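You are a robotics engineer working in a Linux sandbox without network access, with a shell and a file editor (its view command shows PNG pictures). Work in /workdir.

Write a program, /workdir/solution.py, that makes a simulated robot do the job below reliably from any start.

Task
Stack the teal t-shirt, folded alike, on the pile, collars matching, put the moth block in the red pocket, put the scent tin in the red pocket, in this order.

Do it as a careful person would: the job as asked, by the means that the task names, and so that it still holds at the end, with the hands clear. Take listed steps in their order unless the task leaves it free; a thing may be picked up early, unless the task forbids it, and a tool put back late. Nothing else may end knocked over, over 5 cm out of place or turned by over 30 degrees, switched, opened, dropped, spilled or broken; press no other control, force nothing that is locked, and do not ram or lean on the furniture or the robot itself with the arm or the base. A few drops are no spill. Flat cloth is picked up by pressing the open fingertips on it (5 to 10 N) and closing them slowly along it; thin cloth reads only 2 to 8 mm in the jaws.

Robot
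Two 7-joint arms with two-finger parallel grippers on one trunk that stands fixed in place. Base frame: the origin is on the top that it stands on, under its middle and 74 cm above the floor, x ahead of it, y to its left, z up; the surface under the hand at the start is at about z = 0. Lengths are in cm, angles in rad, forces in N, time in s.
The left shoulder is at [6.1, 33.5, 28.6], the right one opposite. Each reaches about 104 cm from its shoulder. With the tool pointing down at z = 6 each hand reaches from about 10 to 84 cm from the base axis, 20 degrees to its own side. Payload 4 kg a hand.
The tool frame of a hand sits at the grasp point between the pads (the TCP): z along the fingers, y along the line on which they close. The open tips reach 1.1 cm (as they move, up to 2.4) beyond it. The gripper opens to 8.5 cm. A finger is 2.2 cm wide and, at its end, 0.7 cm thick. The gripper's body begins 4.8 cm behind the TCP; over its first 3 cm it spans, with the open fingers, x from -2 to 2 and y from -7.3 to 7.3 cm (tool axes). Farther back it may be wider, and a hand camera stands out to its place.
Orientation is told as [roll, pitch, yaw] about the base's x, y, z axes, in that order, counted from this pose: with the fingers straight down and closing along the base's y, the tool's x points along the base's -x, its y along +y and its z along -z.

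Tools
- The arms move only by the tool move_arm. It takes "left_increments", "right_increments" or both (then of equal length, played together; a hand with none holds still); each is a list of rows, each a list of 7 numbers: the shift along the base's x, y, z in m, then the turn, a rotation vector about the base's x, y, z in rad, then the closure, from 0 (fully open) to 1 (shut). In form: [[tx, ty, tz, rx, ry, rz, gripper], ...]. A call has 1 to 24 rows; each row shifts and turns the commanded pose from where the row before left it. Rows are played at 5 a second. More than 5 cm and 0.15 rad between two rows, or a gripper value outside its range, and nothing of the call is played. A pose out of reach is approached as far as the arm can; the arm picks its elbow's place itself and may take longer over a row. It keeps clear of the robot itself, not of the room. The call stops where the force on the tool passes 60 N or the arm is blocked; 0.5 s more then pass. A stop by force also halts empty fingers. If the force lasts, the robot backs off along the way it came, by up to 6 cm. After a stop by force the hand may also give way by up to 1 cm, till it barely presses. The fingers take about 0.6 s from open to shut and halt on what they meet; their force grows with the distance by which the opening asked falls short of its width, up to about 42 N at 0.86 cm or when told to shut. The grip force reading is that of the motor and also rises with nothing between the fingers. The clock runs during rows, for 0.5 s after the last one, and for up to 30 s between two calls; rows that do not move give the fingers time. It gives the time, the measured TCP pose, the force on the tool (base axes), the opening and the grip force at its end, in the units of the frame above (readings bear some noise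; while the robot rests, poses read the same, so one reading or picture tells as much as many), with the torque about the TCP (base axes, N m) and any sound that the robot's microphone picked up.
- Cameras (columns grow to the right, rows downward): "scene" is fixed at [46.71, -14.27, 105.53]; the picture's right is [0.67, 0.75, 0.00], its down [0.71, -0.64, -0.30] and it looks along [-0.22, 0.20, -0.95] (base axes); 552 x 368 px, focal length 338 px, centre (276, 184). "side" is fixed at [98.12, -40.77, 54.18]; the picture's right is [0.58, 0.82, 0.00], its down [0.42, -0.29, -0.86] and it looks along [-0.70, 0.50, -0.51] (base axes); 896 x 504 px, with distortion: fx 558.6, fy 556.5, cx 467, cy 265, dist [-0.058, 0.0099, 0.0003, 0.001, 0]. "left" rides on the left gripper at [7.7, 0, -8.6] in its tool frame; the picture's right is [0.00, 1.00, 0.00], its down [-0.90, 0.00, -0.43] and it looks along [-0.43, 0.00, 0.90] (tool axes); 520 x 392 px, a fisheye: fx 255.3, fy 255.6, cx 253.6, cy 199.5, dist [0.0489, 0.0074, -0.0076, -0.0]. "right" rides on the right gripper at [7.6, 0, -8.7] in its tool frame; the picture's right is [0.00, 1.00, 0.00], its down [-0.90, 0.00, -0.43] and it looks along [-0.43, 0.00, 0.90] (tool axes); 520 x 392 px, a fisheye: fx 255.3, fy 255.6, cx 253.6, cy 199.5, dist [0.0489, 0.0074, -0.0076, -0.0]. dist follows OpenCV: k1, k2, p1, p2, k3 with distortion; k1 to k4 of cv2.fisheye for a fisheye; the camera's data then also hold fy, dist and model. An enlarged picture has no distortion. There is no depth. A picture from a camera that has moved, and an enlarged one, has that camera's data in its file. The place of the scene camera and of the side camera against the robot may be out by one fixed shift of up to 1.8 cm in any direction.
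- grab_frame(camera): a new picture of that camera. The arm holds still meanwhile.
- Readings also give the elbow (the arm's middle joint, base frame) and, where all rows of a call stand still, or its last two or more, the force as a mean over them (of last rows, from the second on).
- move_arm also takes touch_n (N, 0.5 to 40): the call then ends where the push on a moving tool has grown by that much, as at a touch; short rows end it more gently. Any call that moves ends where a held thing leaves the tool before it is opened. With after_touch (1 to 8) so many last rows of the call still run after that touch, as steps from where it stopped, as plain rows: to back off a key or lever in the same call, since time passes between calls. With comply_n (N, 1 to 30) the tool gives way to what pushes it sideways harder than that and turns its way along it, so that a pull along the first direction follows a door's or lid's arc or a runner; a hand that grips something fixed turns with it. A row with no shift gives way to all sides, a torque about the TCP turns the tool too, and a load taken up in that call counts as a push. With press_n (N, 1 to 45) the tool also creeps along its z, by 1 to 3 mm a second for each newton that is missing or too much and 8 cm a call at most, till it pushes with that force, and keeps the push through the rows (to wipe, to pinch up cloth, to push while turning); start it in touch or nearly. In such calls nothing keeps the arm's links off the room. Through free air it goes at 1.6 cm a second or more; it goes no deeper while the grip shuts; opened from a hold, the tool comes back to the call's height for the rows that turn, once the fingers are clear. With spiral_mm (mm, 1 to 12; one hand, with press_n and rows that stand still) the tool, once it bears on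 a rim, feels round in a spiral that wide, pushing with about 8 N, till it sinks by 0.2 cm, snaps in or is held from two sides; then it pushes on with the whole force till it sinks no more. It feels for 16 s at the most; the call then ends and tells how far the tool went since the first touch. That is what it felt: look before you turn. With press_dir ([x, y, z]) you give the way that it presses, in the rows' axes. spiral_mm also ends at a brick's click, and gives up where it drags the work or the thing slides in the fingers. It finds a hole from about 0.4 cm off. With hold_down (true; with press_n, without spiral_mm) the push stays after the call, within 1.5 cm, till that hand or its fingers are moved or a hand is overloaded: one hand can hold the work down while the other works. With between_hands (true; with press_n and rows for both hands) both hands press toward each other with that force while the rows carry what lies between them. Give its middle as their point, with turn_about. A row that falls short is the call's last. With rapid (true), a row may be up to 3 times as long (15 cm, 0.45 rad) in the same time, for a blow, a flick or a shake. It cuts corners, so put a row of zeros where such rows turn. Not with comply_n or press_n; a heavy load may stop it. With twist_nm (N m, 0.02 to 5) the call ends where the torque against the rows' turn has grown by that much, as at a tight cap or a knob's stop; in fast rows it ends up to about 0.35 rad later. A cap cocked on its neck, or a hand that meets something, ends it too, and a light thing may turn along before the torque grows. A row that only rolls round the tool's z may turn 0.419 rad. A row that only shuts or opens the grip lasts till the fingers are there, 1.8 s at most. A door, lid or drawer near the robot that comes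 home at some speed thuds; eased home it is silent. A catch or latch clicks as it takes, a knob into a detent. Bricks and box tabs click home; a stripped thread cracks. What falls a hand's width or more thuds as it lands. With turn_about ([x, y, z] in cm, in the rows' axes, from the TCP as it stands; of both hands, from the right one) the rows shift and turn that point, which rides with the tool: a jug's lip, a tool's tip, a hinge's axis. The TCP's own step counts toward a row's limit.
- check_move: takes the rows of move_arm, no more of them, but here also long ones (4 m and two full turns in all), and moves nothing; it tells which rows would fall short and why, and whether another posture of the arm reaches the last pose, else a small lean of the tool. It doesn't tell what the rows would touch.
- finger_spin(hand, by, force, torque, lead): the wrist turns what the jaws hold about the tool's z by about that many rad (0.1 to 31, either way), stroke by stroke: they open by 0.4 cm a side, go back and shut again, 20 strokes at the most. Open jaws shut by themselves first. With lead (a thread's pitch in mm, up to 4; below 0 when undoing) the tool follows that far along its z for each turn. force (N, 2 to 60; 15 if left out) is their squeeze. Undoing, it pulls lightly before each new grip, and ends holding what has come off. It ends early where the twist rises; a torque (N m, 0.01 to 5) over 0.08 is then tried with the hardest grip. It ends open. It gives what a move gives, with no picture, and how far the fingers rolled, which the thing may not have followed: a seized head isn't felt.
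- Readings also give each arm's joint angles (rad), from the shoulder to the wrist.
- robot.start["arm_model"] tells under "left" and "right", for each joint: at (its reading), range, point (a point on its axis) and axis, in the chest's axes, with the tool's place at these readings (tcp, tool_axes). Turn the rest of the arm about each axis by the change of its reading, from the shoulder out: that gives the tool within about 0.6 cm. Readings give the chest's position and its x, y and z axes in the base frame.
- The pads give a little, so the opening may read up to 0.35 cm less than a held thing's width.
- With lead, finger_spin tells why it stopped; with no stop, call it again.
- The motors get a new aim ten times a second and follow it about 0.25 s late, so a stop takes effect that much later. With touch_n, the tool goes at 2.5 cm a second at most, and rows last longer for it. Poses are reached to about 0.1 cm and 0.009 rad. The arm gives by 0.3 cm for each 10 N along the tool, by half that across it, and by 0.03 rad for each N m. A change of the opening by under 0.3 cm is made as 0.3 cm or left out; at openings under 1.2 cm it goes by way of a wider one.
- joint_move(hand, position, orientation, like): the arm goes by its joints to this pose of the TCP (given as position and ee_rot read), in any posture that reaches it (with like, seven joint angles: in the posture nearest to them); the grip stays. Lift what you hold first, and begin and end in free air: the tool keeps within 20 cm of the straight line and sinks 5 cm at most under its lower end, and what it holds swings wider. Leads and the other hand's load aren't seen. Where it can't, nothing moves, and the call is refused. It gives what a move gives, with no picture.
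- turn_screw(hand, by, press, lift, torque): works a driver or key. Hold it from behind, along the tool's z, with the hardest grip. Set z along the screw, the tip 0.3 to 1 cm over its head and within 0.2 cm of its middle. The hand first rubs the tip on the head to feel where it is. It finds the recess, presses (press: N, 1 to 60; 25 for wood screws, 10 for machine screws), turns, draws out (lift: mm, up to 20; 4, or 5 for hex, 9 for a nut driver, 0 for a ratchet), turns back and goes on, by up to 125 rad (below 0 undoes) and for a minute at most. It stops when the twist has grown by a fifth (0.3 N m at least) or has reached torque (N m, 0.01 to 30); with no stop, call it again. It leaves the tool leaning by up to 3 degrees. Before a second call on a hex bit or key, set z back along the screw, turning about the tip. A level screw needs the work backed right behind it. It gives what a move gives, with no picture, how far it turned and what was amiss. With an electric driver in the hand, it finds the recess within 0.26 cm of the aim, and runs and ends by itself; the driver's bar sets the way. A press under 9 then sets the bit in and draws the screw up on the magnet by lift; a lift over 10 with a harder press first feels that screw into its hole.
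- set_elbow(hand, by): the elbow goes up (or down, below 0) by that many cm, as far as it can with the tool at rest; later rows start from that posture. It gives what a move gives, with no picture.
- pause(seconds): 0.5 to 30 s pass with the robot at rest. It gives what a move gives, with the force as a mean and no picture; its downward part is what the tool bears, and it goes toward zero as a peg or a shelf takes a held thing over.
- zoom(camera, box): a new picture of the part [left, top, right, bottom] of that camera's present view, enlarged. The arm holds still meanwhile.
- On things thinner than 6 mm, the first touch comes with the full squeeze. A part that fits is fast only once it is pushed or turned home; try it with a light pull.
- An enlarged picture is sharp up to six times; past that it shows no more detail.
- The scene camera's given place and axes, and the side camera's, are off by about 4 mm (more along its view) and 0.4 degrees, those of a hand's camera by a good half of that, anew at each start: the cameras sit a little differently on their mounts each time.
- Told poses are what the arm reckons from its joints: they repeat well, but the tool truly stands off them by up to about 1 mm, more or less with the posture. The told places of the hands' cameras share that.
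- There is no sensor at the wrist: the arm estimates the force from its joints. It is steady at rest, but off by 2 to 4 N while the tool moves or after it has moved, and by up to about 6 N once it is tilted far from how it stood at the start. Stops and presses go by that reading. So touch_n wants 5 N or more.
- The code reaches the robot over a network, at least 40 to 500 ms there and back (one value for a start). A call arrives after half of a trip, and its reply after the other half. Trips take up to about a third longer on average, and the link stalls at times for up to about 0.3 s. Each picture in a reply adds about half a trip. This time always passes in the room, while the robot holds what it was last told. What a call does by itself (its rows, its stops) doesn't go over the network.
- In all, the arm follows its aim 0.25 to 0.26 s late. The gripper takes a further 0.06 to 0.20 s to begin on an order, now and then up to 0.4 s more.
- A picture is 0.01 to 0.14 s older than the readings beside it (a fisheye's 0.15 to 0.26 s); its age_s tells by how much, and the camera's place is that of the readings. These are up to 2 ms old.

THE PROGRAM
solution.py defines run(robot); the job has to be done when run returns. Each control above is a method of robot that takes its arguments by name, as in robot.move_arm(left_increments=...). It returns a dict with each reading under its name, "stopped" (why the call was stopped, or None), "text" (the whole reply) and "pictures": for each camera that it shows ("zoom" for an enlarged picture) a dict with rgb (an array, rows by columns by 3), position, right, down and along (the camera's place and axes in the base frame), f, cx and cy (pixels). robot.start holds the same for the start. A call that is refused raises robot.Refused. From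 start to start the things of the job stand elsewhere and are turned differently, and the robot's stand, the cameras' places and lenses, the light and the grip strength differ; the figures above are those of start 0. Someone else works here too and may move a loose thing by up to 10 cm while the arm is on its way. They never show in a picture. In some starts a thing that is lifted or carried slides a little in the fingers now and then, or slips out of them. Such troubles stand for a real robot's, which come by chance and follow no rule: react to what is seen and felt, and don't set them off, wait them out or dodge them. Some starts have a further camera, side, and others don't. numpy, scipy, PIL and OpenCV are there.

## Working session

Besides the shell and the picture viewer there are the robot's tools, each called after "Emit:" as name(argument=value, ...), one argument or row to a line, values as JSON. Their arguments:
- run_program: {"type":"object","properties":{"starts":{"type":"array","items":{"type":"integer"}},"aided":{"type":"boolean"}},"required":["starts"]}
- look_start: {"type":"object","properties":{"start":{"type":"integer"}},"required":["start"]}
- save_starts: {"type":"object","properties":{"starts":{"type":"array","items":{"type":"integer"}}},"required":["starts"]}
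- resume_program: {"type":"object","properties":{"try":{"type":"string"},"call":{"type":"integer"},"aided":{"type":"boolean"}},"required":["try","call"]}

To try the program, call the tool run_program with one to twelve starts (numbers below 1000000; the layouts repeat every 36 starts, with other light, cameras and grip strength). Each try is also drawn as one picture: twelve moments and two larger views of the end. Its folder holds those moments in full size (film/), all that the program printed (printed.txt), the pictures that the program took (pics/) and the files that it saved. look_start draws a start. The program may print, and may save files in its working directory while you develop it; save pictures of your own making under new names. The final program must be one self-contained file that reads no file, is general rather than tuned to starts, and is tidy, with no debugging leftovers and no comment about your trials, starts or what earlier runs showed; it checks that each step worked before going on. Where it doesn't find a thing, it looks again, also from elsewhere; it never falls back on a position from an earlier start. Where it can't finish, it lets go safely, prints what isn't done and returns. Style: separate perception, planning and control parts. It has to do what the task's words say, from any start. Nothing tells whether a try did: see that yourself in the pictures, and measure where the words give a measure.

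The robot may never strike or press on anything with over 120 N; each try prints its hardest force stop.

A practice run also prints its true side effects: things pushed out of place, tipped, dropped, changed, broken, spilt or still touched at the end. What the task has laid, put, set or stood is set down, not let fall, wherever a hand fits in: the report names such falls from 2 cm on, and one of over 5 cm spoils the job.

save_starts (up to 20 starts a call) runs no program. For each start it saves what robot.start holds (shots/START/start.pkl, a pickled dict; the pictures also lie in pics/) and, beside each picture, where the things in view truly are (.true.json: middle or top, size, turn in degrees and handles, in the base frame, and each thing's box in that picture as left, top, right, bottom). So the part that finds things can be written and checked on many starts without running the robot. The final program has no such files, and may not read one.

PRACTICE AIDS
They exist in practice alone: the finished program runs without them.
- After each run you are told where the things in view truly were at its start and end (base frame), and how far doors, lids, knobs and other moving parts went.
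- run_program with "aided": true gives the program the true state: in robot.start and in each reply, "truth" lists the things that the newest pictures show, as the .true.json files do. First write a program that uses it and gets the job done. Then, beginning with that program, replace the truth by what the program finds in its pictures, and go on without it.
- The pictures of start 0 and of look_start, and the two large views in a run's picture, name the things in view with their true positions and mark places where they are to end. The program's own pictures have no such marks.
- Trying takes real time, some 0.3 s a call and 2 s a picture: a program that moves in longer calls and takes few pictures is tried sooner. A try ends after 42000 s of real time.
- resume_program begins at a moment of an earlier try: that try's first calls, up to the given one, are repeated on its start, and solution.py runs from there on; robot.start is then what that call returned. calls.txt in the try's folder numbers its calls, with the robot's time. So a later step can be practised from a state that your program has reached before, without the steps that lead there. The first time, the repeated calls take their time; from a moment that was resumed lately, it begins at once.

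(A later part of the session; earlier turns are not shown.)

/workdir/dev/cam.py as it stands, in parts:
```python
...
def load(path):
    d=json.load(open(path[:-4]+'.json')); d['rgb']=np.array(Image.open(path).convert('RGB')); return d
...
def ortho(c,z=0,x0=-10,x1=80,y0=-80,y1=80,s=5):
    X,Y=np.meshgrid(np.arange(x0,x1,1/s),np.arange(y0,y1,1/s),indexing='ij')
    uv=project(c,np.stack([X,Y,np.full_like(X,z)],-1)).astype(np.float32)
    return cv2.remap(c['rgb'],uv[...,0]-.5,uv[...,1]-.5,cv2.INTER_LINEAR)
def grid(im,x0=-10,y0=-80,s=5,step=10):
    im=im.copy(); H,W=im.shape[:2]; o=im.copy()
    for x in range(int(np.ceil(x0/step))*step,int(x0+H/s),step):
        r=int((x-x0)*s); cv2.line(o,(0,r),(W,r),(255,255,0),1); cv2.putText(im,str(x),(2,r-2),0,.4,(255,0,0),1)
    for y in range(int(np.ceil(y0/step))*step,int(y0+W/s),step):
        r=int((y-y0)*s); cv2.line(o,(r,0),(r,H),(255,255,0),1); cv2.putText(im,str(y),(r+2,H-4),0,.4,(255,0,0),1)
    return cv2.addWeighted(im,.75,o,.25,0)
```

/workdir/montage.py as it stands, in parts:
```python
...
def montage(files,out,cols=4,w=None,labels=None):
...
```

```bash
cd /workdir; ls runs/003_start6/pics | grep png | tr '\n' ' '; cat runs/003_start6/printed.txt | head -60; python3 - <<'E'
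import sys,glob; sys.path.insert(0,'dev')
from cam import *; from montage import montage
fs=[]
for s in (6,8,3):
    f=sorted(glob.glob(f'runs/003_start{s}/pics/*.png'))
    side=[x for x in f if 'side' in x]; left=[x for x in f if 'left' in x]
    fs+=[side[-2],left[-2],left[-1]]
montage(fs,'tmp/m.png',3,660)
E
```

```text
000_left.png 000_right.png 000_scene.png 000_side.png 005_left.png 006_right.png 008_left.png 009_right.png 014_left.png 015_right.png 017_side.png 018_scene.png 019_side.png 020_left.png 024_left.png 025_right.png 026_side.png Wed Dec 30 14:07:14 2026
[    15s] joint real 15 sim 7.1 clock 7.1 stop None 
      l [43.9, 13.69, 33.6] F [0.2, 0.5, -0.3] w 8.52 q [0.1, 0.3, -0.5, 1.4, 0.2, 1.4, 2.5] 
      r [41.96, -24.97, 32.98] F [1.0, 1.2, -0.4] w 8.52 q [0.2, -0.1, -0.1, 2.0, 0.2, 0.9, -0.4]
[    33s] joint real 19 sim 8.1 clock 15.2 stop None 
      l [37.9, 29.02, 29.99] F [0.3, -0.1, 0.5] w 8.52 q [-0.4, -0.3, -0.4, 2.2, -0.1, 0.8, 0.0] 
      r [41.96, -24.98, 32.96] F [0.8, 1.1, -0.5] w 8.52 q [0.2, -0.1, -0.1, 2.0, 0.2, 0.9, -0.4]
   snap left real 2 {'top_z': 11.1, 'own_corners': [[39.5, 36.8, 0.1], [41.1, 29.7, 0.1], [31.6, 23.0, 0.1], [47.9, 35.4, 0.1]], 'lies_open': 0.21, 'neck': [39.5, 20.4, 0.5]}
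   snap right real 2 {'top_z': 11.1, 'own_corners': [[39.5, 36.8, 0.1], [41.1, 29.7, 0.1], [31.6, 23.0, 0.1], [47.9, 35.4, 0.1]], 'lies_open': 0.21, 'neck': [39.5, 20.4, 0.5]}
[    44s] above rows 12 real 7 sim 4.0 clock 19.2 stop None 
      l [47.87, 35.37, 13.98] F [1.1, 0.1, 1.3] w 4.05 q [-0.3, 0.5, -0.3, 1.8, 0.2, 0.8, 0.8] 
      r [31.63, 23.08, 13.98] F [0.0, 0.2, -0.2] w 3.96 q [1.0, 0.9, -0.3, 1.0, 0.2, 1.2, -2.2]
   snap left real 2 {'top_z': 11.1, 'own_corners': [[39.5, 36.8, 0.1], [41.1, 29.7, 0.1], [31.6, 23.0, 0.1], [47.9, 35.4, 0.1]], 'lies_open': 0.21, 'neck': [39.5, 20.4, 0.5]}
   snap right real 2 {'top_z': 11.1, 'own_corners': [[39.5, 36.8, 0.1], [41.1, 29.7, 0.1], [31.6, 23.0, 0.1], [47.9, 35.4, 0.1]], 'lies_open': 0.21, 'neck': [39.5, 20.4, 0.5]}
[    62s] down rows 3 real 14 sim 2.0 clock 21.2 stop None 
      l [47.9, 35.42, 3.28] F [2.9, -0.3, 0.7] w 4.05 q [-0.2, 0.7, -0.2, 1.9, 0.3, 0.5, 0.7] 
      r [31.68, 22.87, 3.27] F [0.0, 1.8, -0.5] w 3.96 q [1.0, 1.0, -0.3, 1.2, 0.3, 1.0, -2.2]
[   335s] pinch rows 7 real 273 sim 8.1 clock 29.3 stop None 
      l [47.92, 35.39, 2.84] F [0.9, -0.2, 7.1] w 0.59 q [-0.2, 0.7, -0.2, 1.9, 0.3, 0.5, 0.7] 
      r [31.83, 23.1, 2.68] F [1.1, 2.0, 6.3] w 0.41 q [1.0, 1.0, -0.2, 1.2, 0.3, 1.0, -2.2]
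   snap left real 8 {'top_z': 9.5, 'own_corners': [[39.5, 36.9, 0.1], [41.0, 29.7, 0.1], [32.3, 22.3, 0.1], [48.1, 35.4, 0.1]], 'lies_open': 0.21, 'neck': [39.6, 20.4, 0.5]}
   snap right real 11 {'top_z': 9.5, 'own_corners': [[39.5, 36.9, 0.1], [41.0, 29.7, 0.1], [32.3, 22.3, 0.1], [48.1, 35.4, 0.1]], 'lies_open': 0.21, 'neck': [39.6, 20.4, 0.5]}
[   455s] lift rows 16 real 102 sim 4.6 clock 33.9 stop None 
      l [47.92, 32.8, 51.81] F [0.1, -6.3, -0.1] w 0.48 q [-0.2, -0.2, -0.1, 1.6, -0.1, 1.1, 0.1] 
      r [47.75, -9.01, 51.5] F [1.5, 5.8, -0.6] w 0.36 q [0.5, 0.0, -0.4, 1.4, 0.6, 1.3, -0.9]
   snap side real 5 {'top_z': 52.4, 'own_corners': [[47.1, 27.8, 23.1], [47.6, -0.6, 24.4], [50.1, -9.0, 50.2], [49.9, 32.9, 49.6]], 'lies_open': 0.18, 'neck': [49.8, 14.0, 41.4]}
   snap scene real 6 {'top_z': 52.5, 'own_corners': [[47.1, 27.8, 23.1], [48.8, -0.6, 24.3], [50.1, -9.0, 50.2], [49.9, 32.9, 49.6]], 'lies_open': 0.17, 'neck': [49.7, 14.0, 41.4]}
span 42 tension 6.05
   snap side real 6 {'top_z': 52.5, 'own_corners': [[47.4, 27.8, 23.1], [48.6, -0.6, 24.3], [50.1, -9.0, 50.2], [49.9, 32.9, 49.6]], 'lies_open': 0.17, 'neck': [49.8, 14.0, 41.4]}
   snap left real 7 {'top_z': 52.5, 'own_corners': [[47.3, 27.8, 23.1], [48.2, -0.6, 24.3], [50.1, -9.0, 50.2], [49.9, 32.9, 49.6]], 'lies_open': 0.17, 'neck': [49.8, 14.0, 41.4]}
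[   591s] lay rows 18 real 111 sim 5.9 clock 39.8 stop None 
      l [28.9, 32.7, 5.66] F [1.6, -2.9, 1.0] w 0.48 q [-0.1, 0.4, -0.2, 2.5, 0.4, 0.2, -0.4] 
      r [26.24, -8.41, 4.98] F [1.3, 5.8, -1.4] w 0.36 q [0.6, 0.5, -0.3, 2.3, 0.5, 0.4, -1.4] 
      ! left hand out of reach, approached as far as the arm can: row 17 (row 17: joint 4 at its end (1 is at the shoulder); short by 2.7 cm and 0.0 rad)
[   642s] away rows 11 real 51 sim 4.4 clock 44.2 stop None 
      l [44.83, 22.07, 39.93] F [-0.3, 0.6, 0.0] w 8.48 q [-0.2, -0.1, -0.6, 1.7, 0.1, 1.1, -0.4] 
      r [44.83, -22.25, 39.77] F [0.5, 1.0, 0.2] w 8.52 q [0.1, -0.1, -0.3, 1.7, 0.2, 1.1, -0.4]
   snap left real 2 {'top_z': 4.0, 'own_corners': [[50.3, 28.2, 0.2], [46.8, -0.1, 0.2], [28.7, -4.4, 0.1], [28.6, 35.2, 1.7]], 'lies_open': 0.57, 'neck': [34.2, 15.3, 0.6]}
   snap right real 2 {'top_z': 4.0, 'own_corners': [[50.3, 28.2, 0.2], [46.8, -0.1, 0.2], [28.7, -4.4, 0.1], [28.6, 35.2, 1.7]], 'lies_open': 0.57, 'neck': [34.2, 15.3, 0.6]}
   snap side real 2 {'top_z': 4.0, 'own_corners': [[50.3, 28.2, 0.2], [46.8, -0.1, 0.2], [28.7, -4.4, 0.1], [28.6, 35.2, 1.7]], 'lies_open': 0.57, 'neck': [34.2, 15.3, 0.6]}
[   655s] idle rows 10 real 7 sim 3.6 clock 47.8 stop None 
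      l [44.83, 22.07, 39.92] F [-0.1, 0.4, 0.1] w 8.48 q [-0.2, -0.1, -0.6, 1.7, 0.1, 1.1, -0.4] 
      r [44.86, -32.29, 39.73] F [-0.8, 0.8, 0.9] w 8.52 q [-0.0, -0.1, -0.1, 1.8, 0.0, 1.1, -0.0]
[   661s] idle rows 10 real 7 sim 3.4 clock 51.2 stop None 
      l [44.83, 22.07, 39.92] F [-0.3, 0.4, 0.0] w 8.48 q [-0.2, -0.1, -0.6, 1.7, 0.1, 1.1, -0.4] 
      r [44.89, -22.28, 39.79] F [0.1, 0.3, 0.3] w 8.52 q [0.1, -0.1, -0.3, 1.7, 0.2, 1.1, -0.4]
Wed Dec 30 14:18:15 2026
```

View /workdir/tmp/m.png

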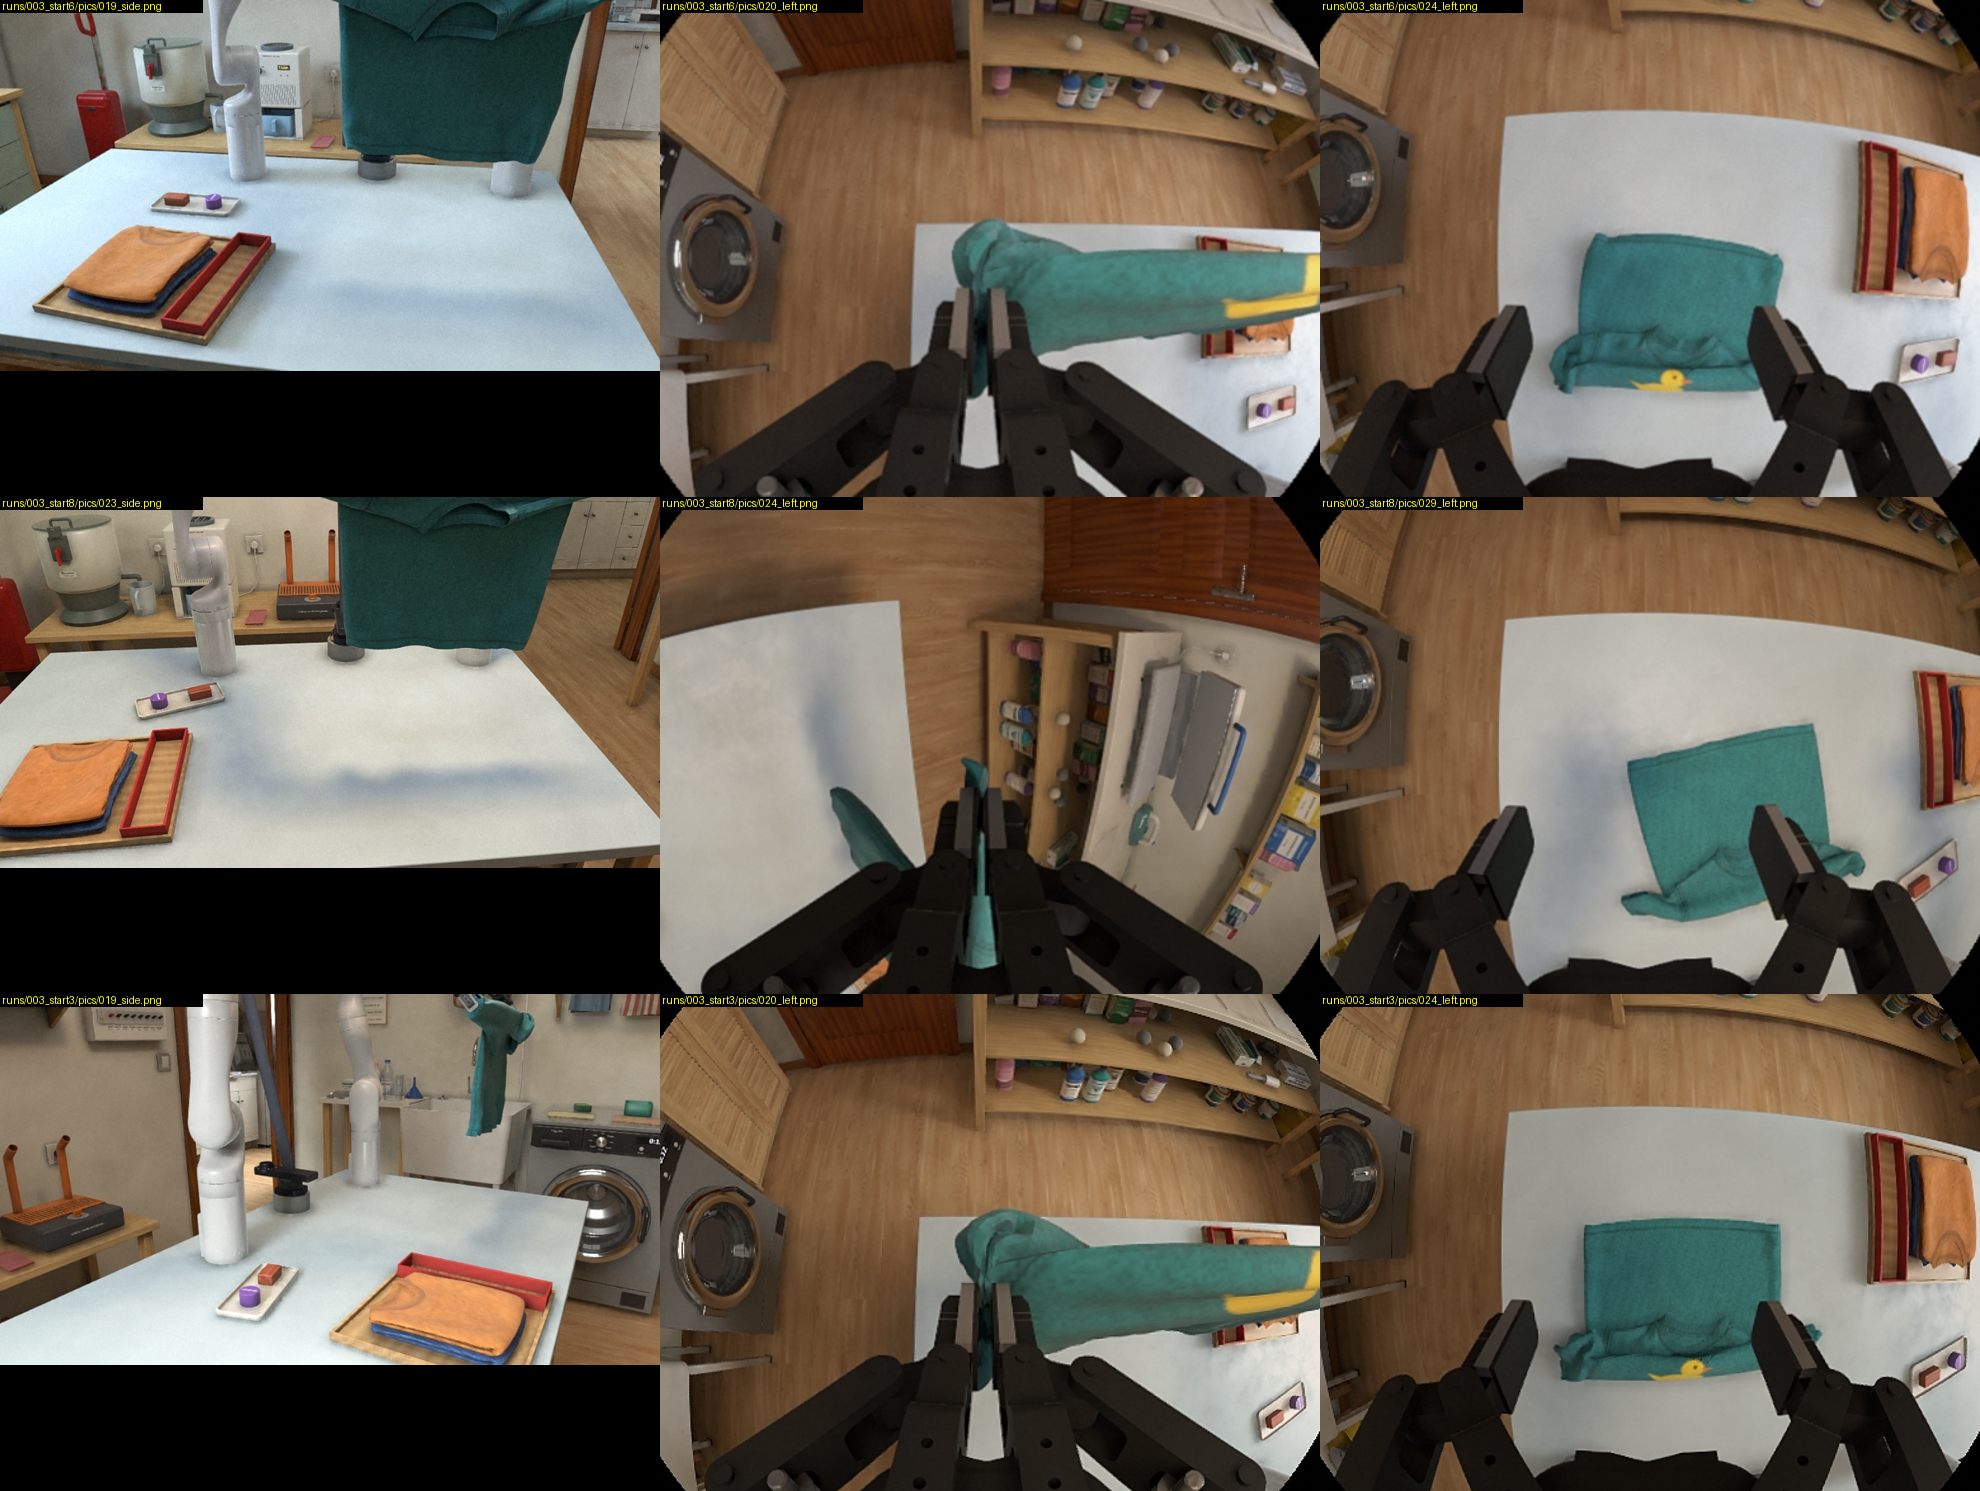

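```bash
cd /workdir; grep -A3 -E "pinch|down" runs/003_start8/printed.txt runs/003_start3/printed.txt | cut -c1-200; python3 - <<'E'
import sys,glob; sys.path.insert(0,'dev')
from cam import *; from montage import montage
ims=[]
for s in (6,3):
    f=sorted(glob.glob(f'runs/003_start{s}/pics/*left.png'))[-1]
    ims.append(grid(ortho(load(f),z=.3,x0=15,x1=65,y0=-20,y1=45,s=14),15,-20,14))
f=sorted(glob.glob(f'runs/003_start6/pics/*.png'))
ims+=[load(f[4])['rgb'],load(f[6])['rgb']]
montage(ims,'tmp/m.png',2)
E
```

```text
runs/003_start8/printed.txt:[    84s] down rows 3 real 23 sim 3.1 clock 26.6 stop None 
runs/003_start8/printed.txt-      l [52.64, 30.51, 3.32] F [-1.1, 0.7, 1.0] w 4.03 q [-0.2, 0.8, -0.3, 1.8, 0.4, 0.7, -0.6] 
runs/003_start8/printed.txt-      r [32.78, 25.18, 3.23] F [0.5, -0.1, 0.2] w 3.99 q [1.1, 1.1, -0.2, 1.0, 0.2, 1.1, -2.6]
runs/003_start8/printed.txt:[   315s] pinch rows 6 real 231 sim 7.8 clock 34.4 stop None 
runs/003_start8/printed.txt-      l [52.68, 30.58, 2.91] F [-0.4, 1.6, 6.8] w 0.57 q [-0.2, 0.8, -0.3, 1.8, 0.4, 0.7, -0.6] 
runs/003_start8/printed.txt-      r [32.9, 25.34, 2.74] F [1.9, -1.9, 6.7] w 0.53 q [1.1, 1.1, -0.2, 1.0, 0.2, 1.1, -2.6]
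runs/003_start8/printed.txt-   snap left real 11 {'top_z': 10.9, 'own_corners': [[45.5, 35.0, 0.1], [43.9, 27.8, 0.1], [32.8, 25.1, 0.1], [52.9, 30.2, 0.3]], 'lies_open': 0.2, 'neck': [39.2, 19.7, 0.5
--
runs/003_start3/printed.txt:[    64s] down rows 3 real 22 sim 2.0 clock 19.4 stop None 
runs/003_start3/printed.txt-      l [53.26, 37.79, 3.28] F [-0.2, -0.5, 1.7] w 4.0 q [-0.3, 0.8, -0.3, 1.7, 0.3, 0.7, 0.6] 
runs/003_start3/printed.txt-      r [38.52, 23.67, 3.21] F [-0.9, -0.6, 0.0] w 4.0 q [0.9, 1.1, -0.3, 0.9, 0.3, 1.1, -2.0]
runs/003_start3/printed.txt:[   140s] pinch rows 5 real 75 sim 2.8 clock 22.2 stop None 
runs/003_start3/printed.txt-      l [53.31, 37.72, 2.9] F [-1.1, -0.6, 7.4] w 0.58 q [-0.3, 0.8, -0.3, 1.7, 0.3, 0.7, 0.6] 
runs/003_start3/printed.txt-      r [38.65, 23.83, 2.62] F [-0.1, -0.3, 7.3] w 0.32 q [1.0, 1.1, -0.3, 0.9, 0.3, 1.1, -2.0]
runs/003_start3/printed.txt-   snap left real 3 {'top_z': 9.5, 'own_corners': [[44.8, 38.3, 0.1], [47.2, 31.3, 0.1], [38.8, 23.7, 1.2], [53.5, 37.7, 0.1]], 'lies_open': 0.21, 'neck': [46.9, 21.9, 0.5]
```

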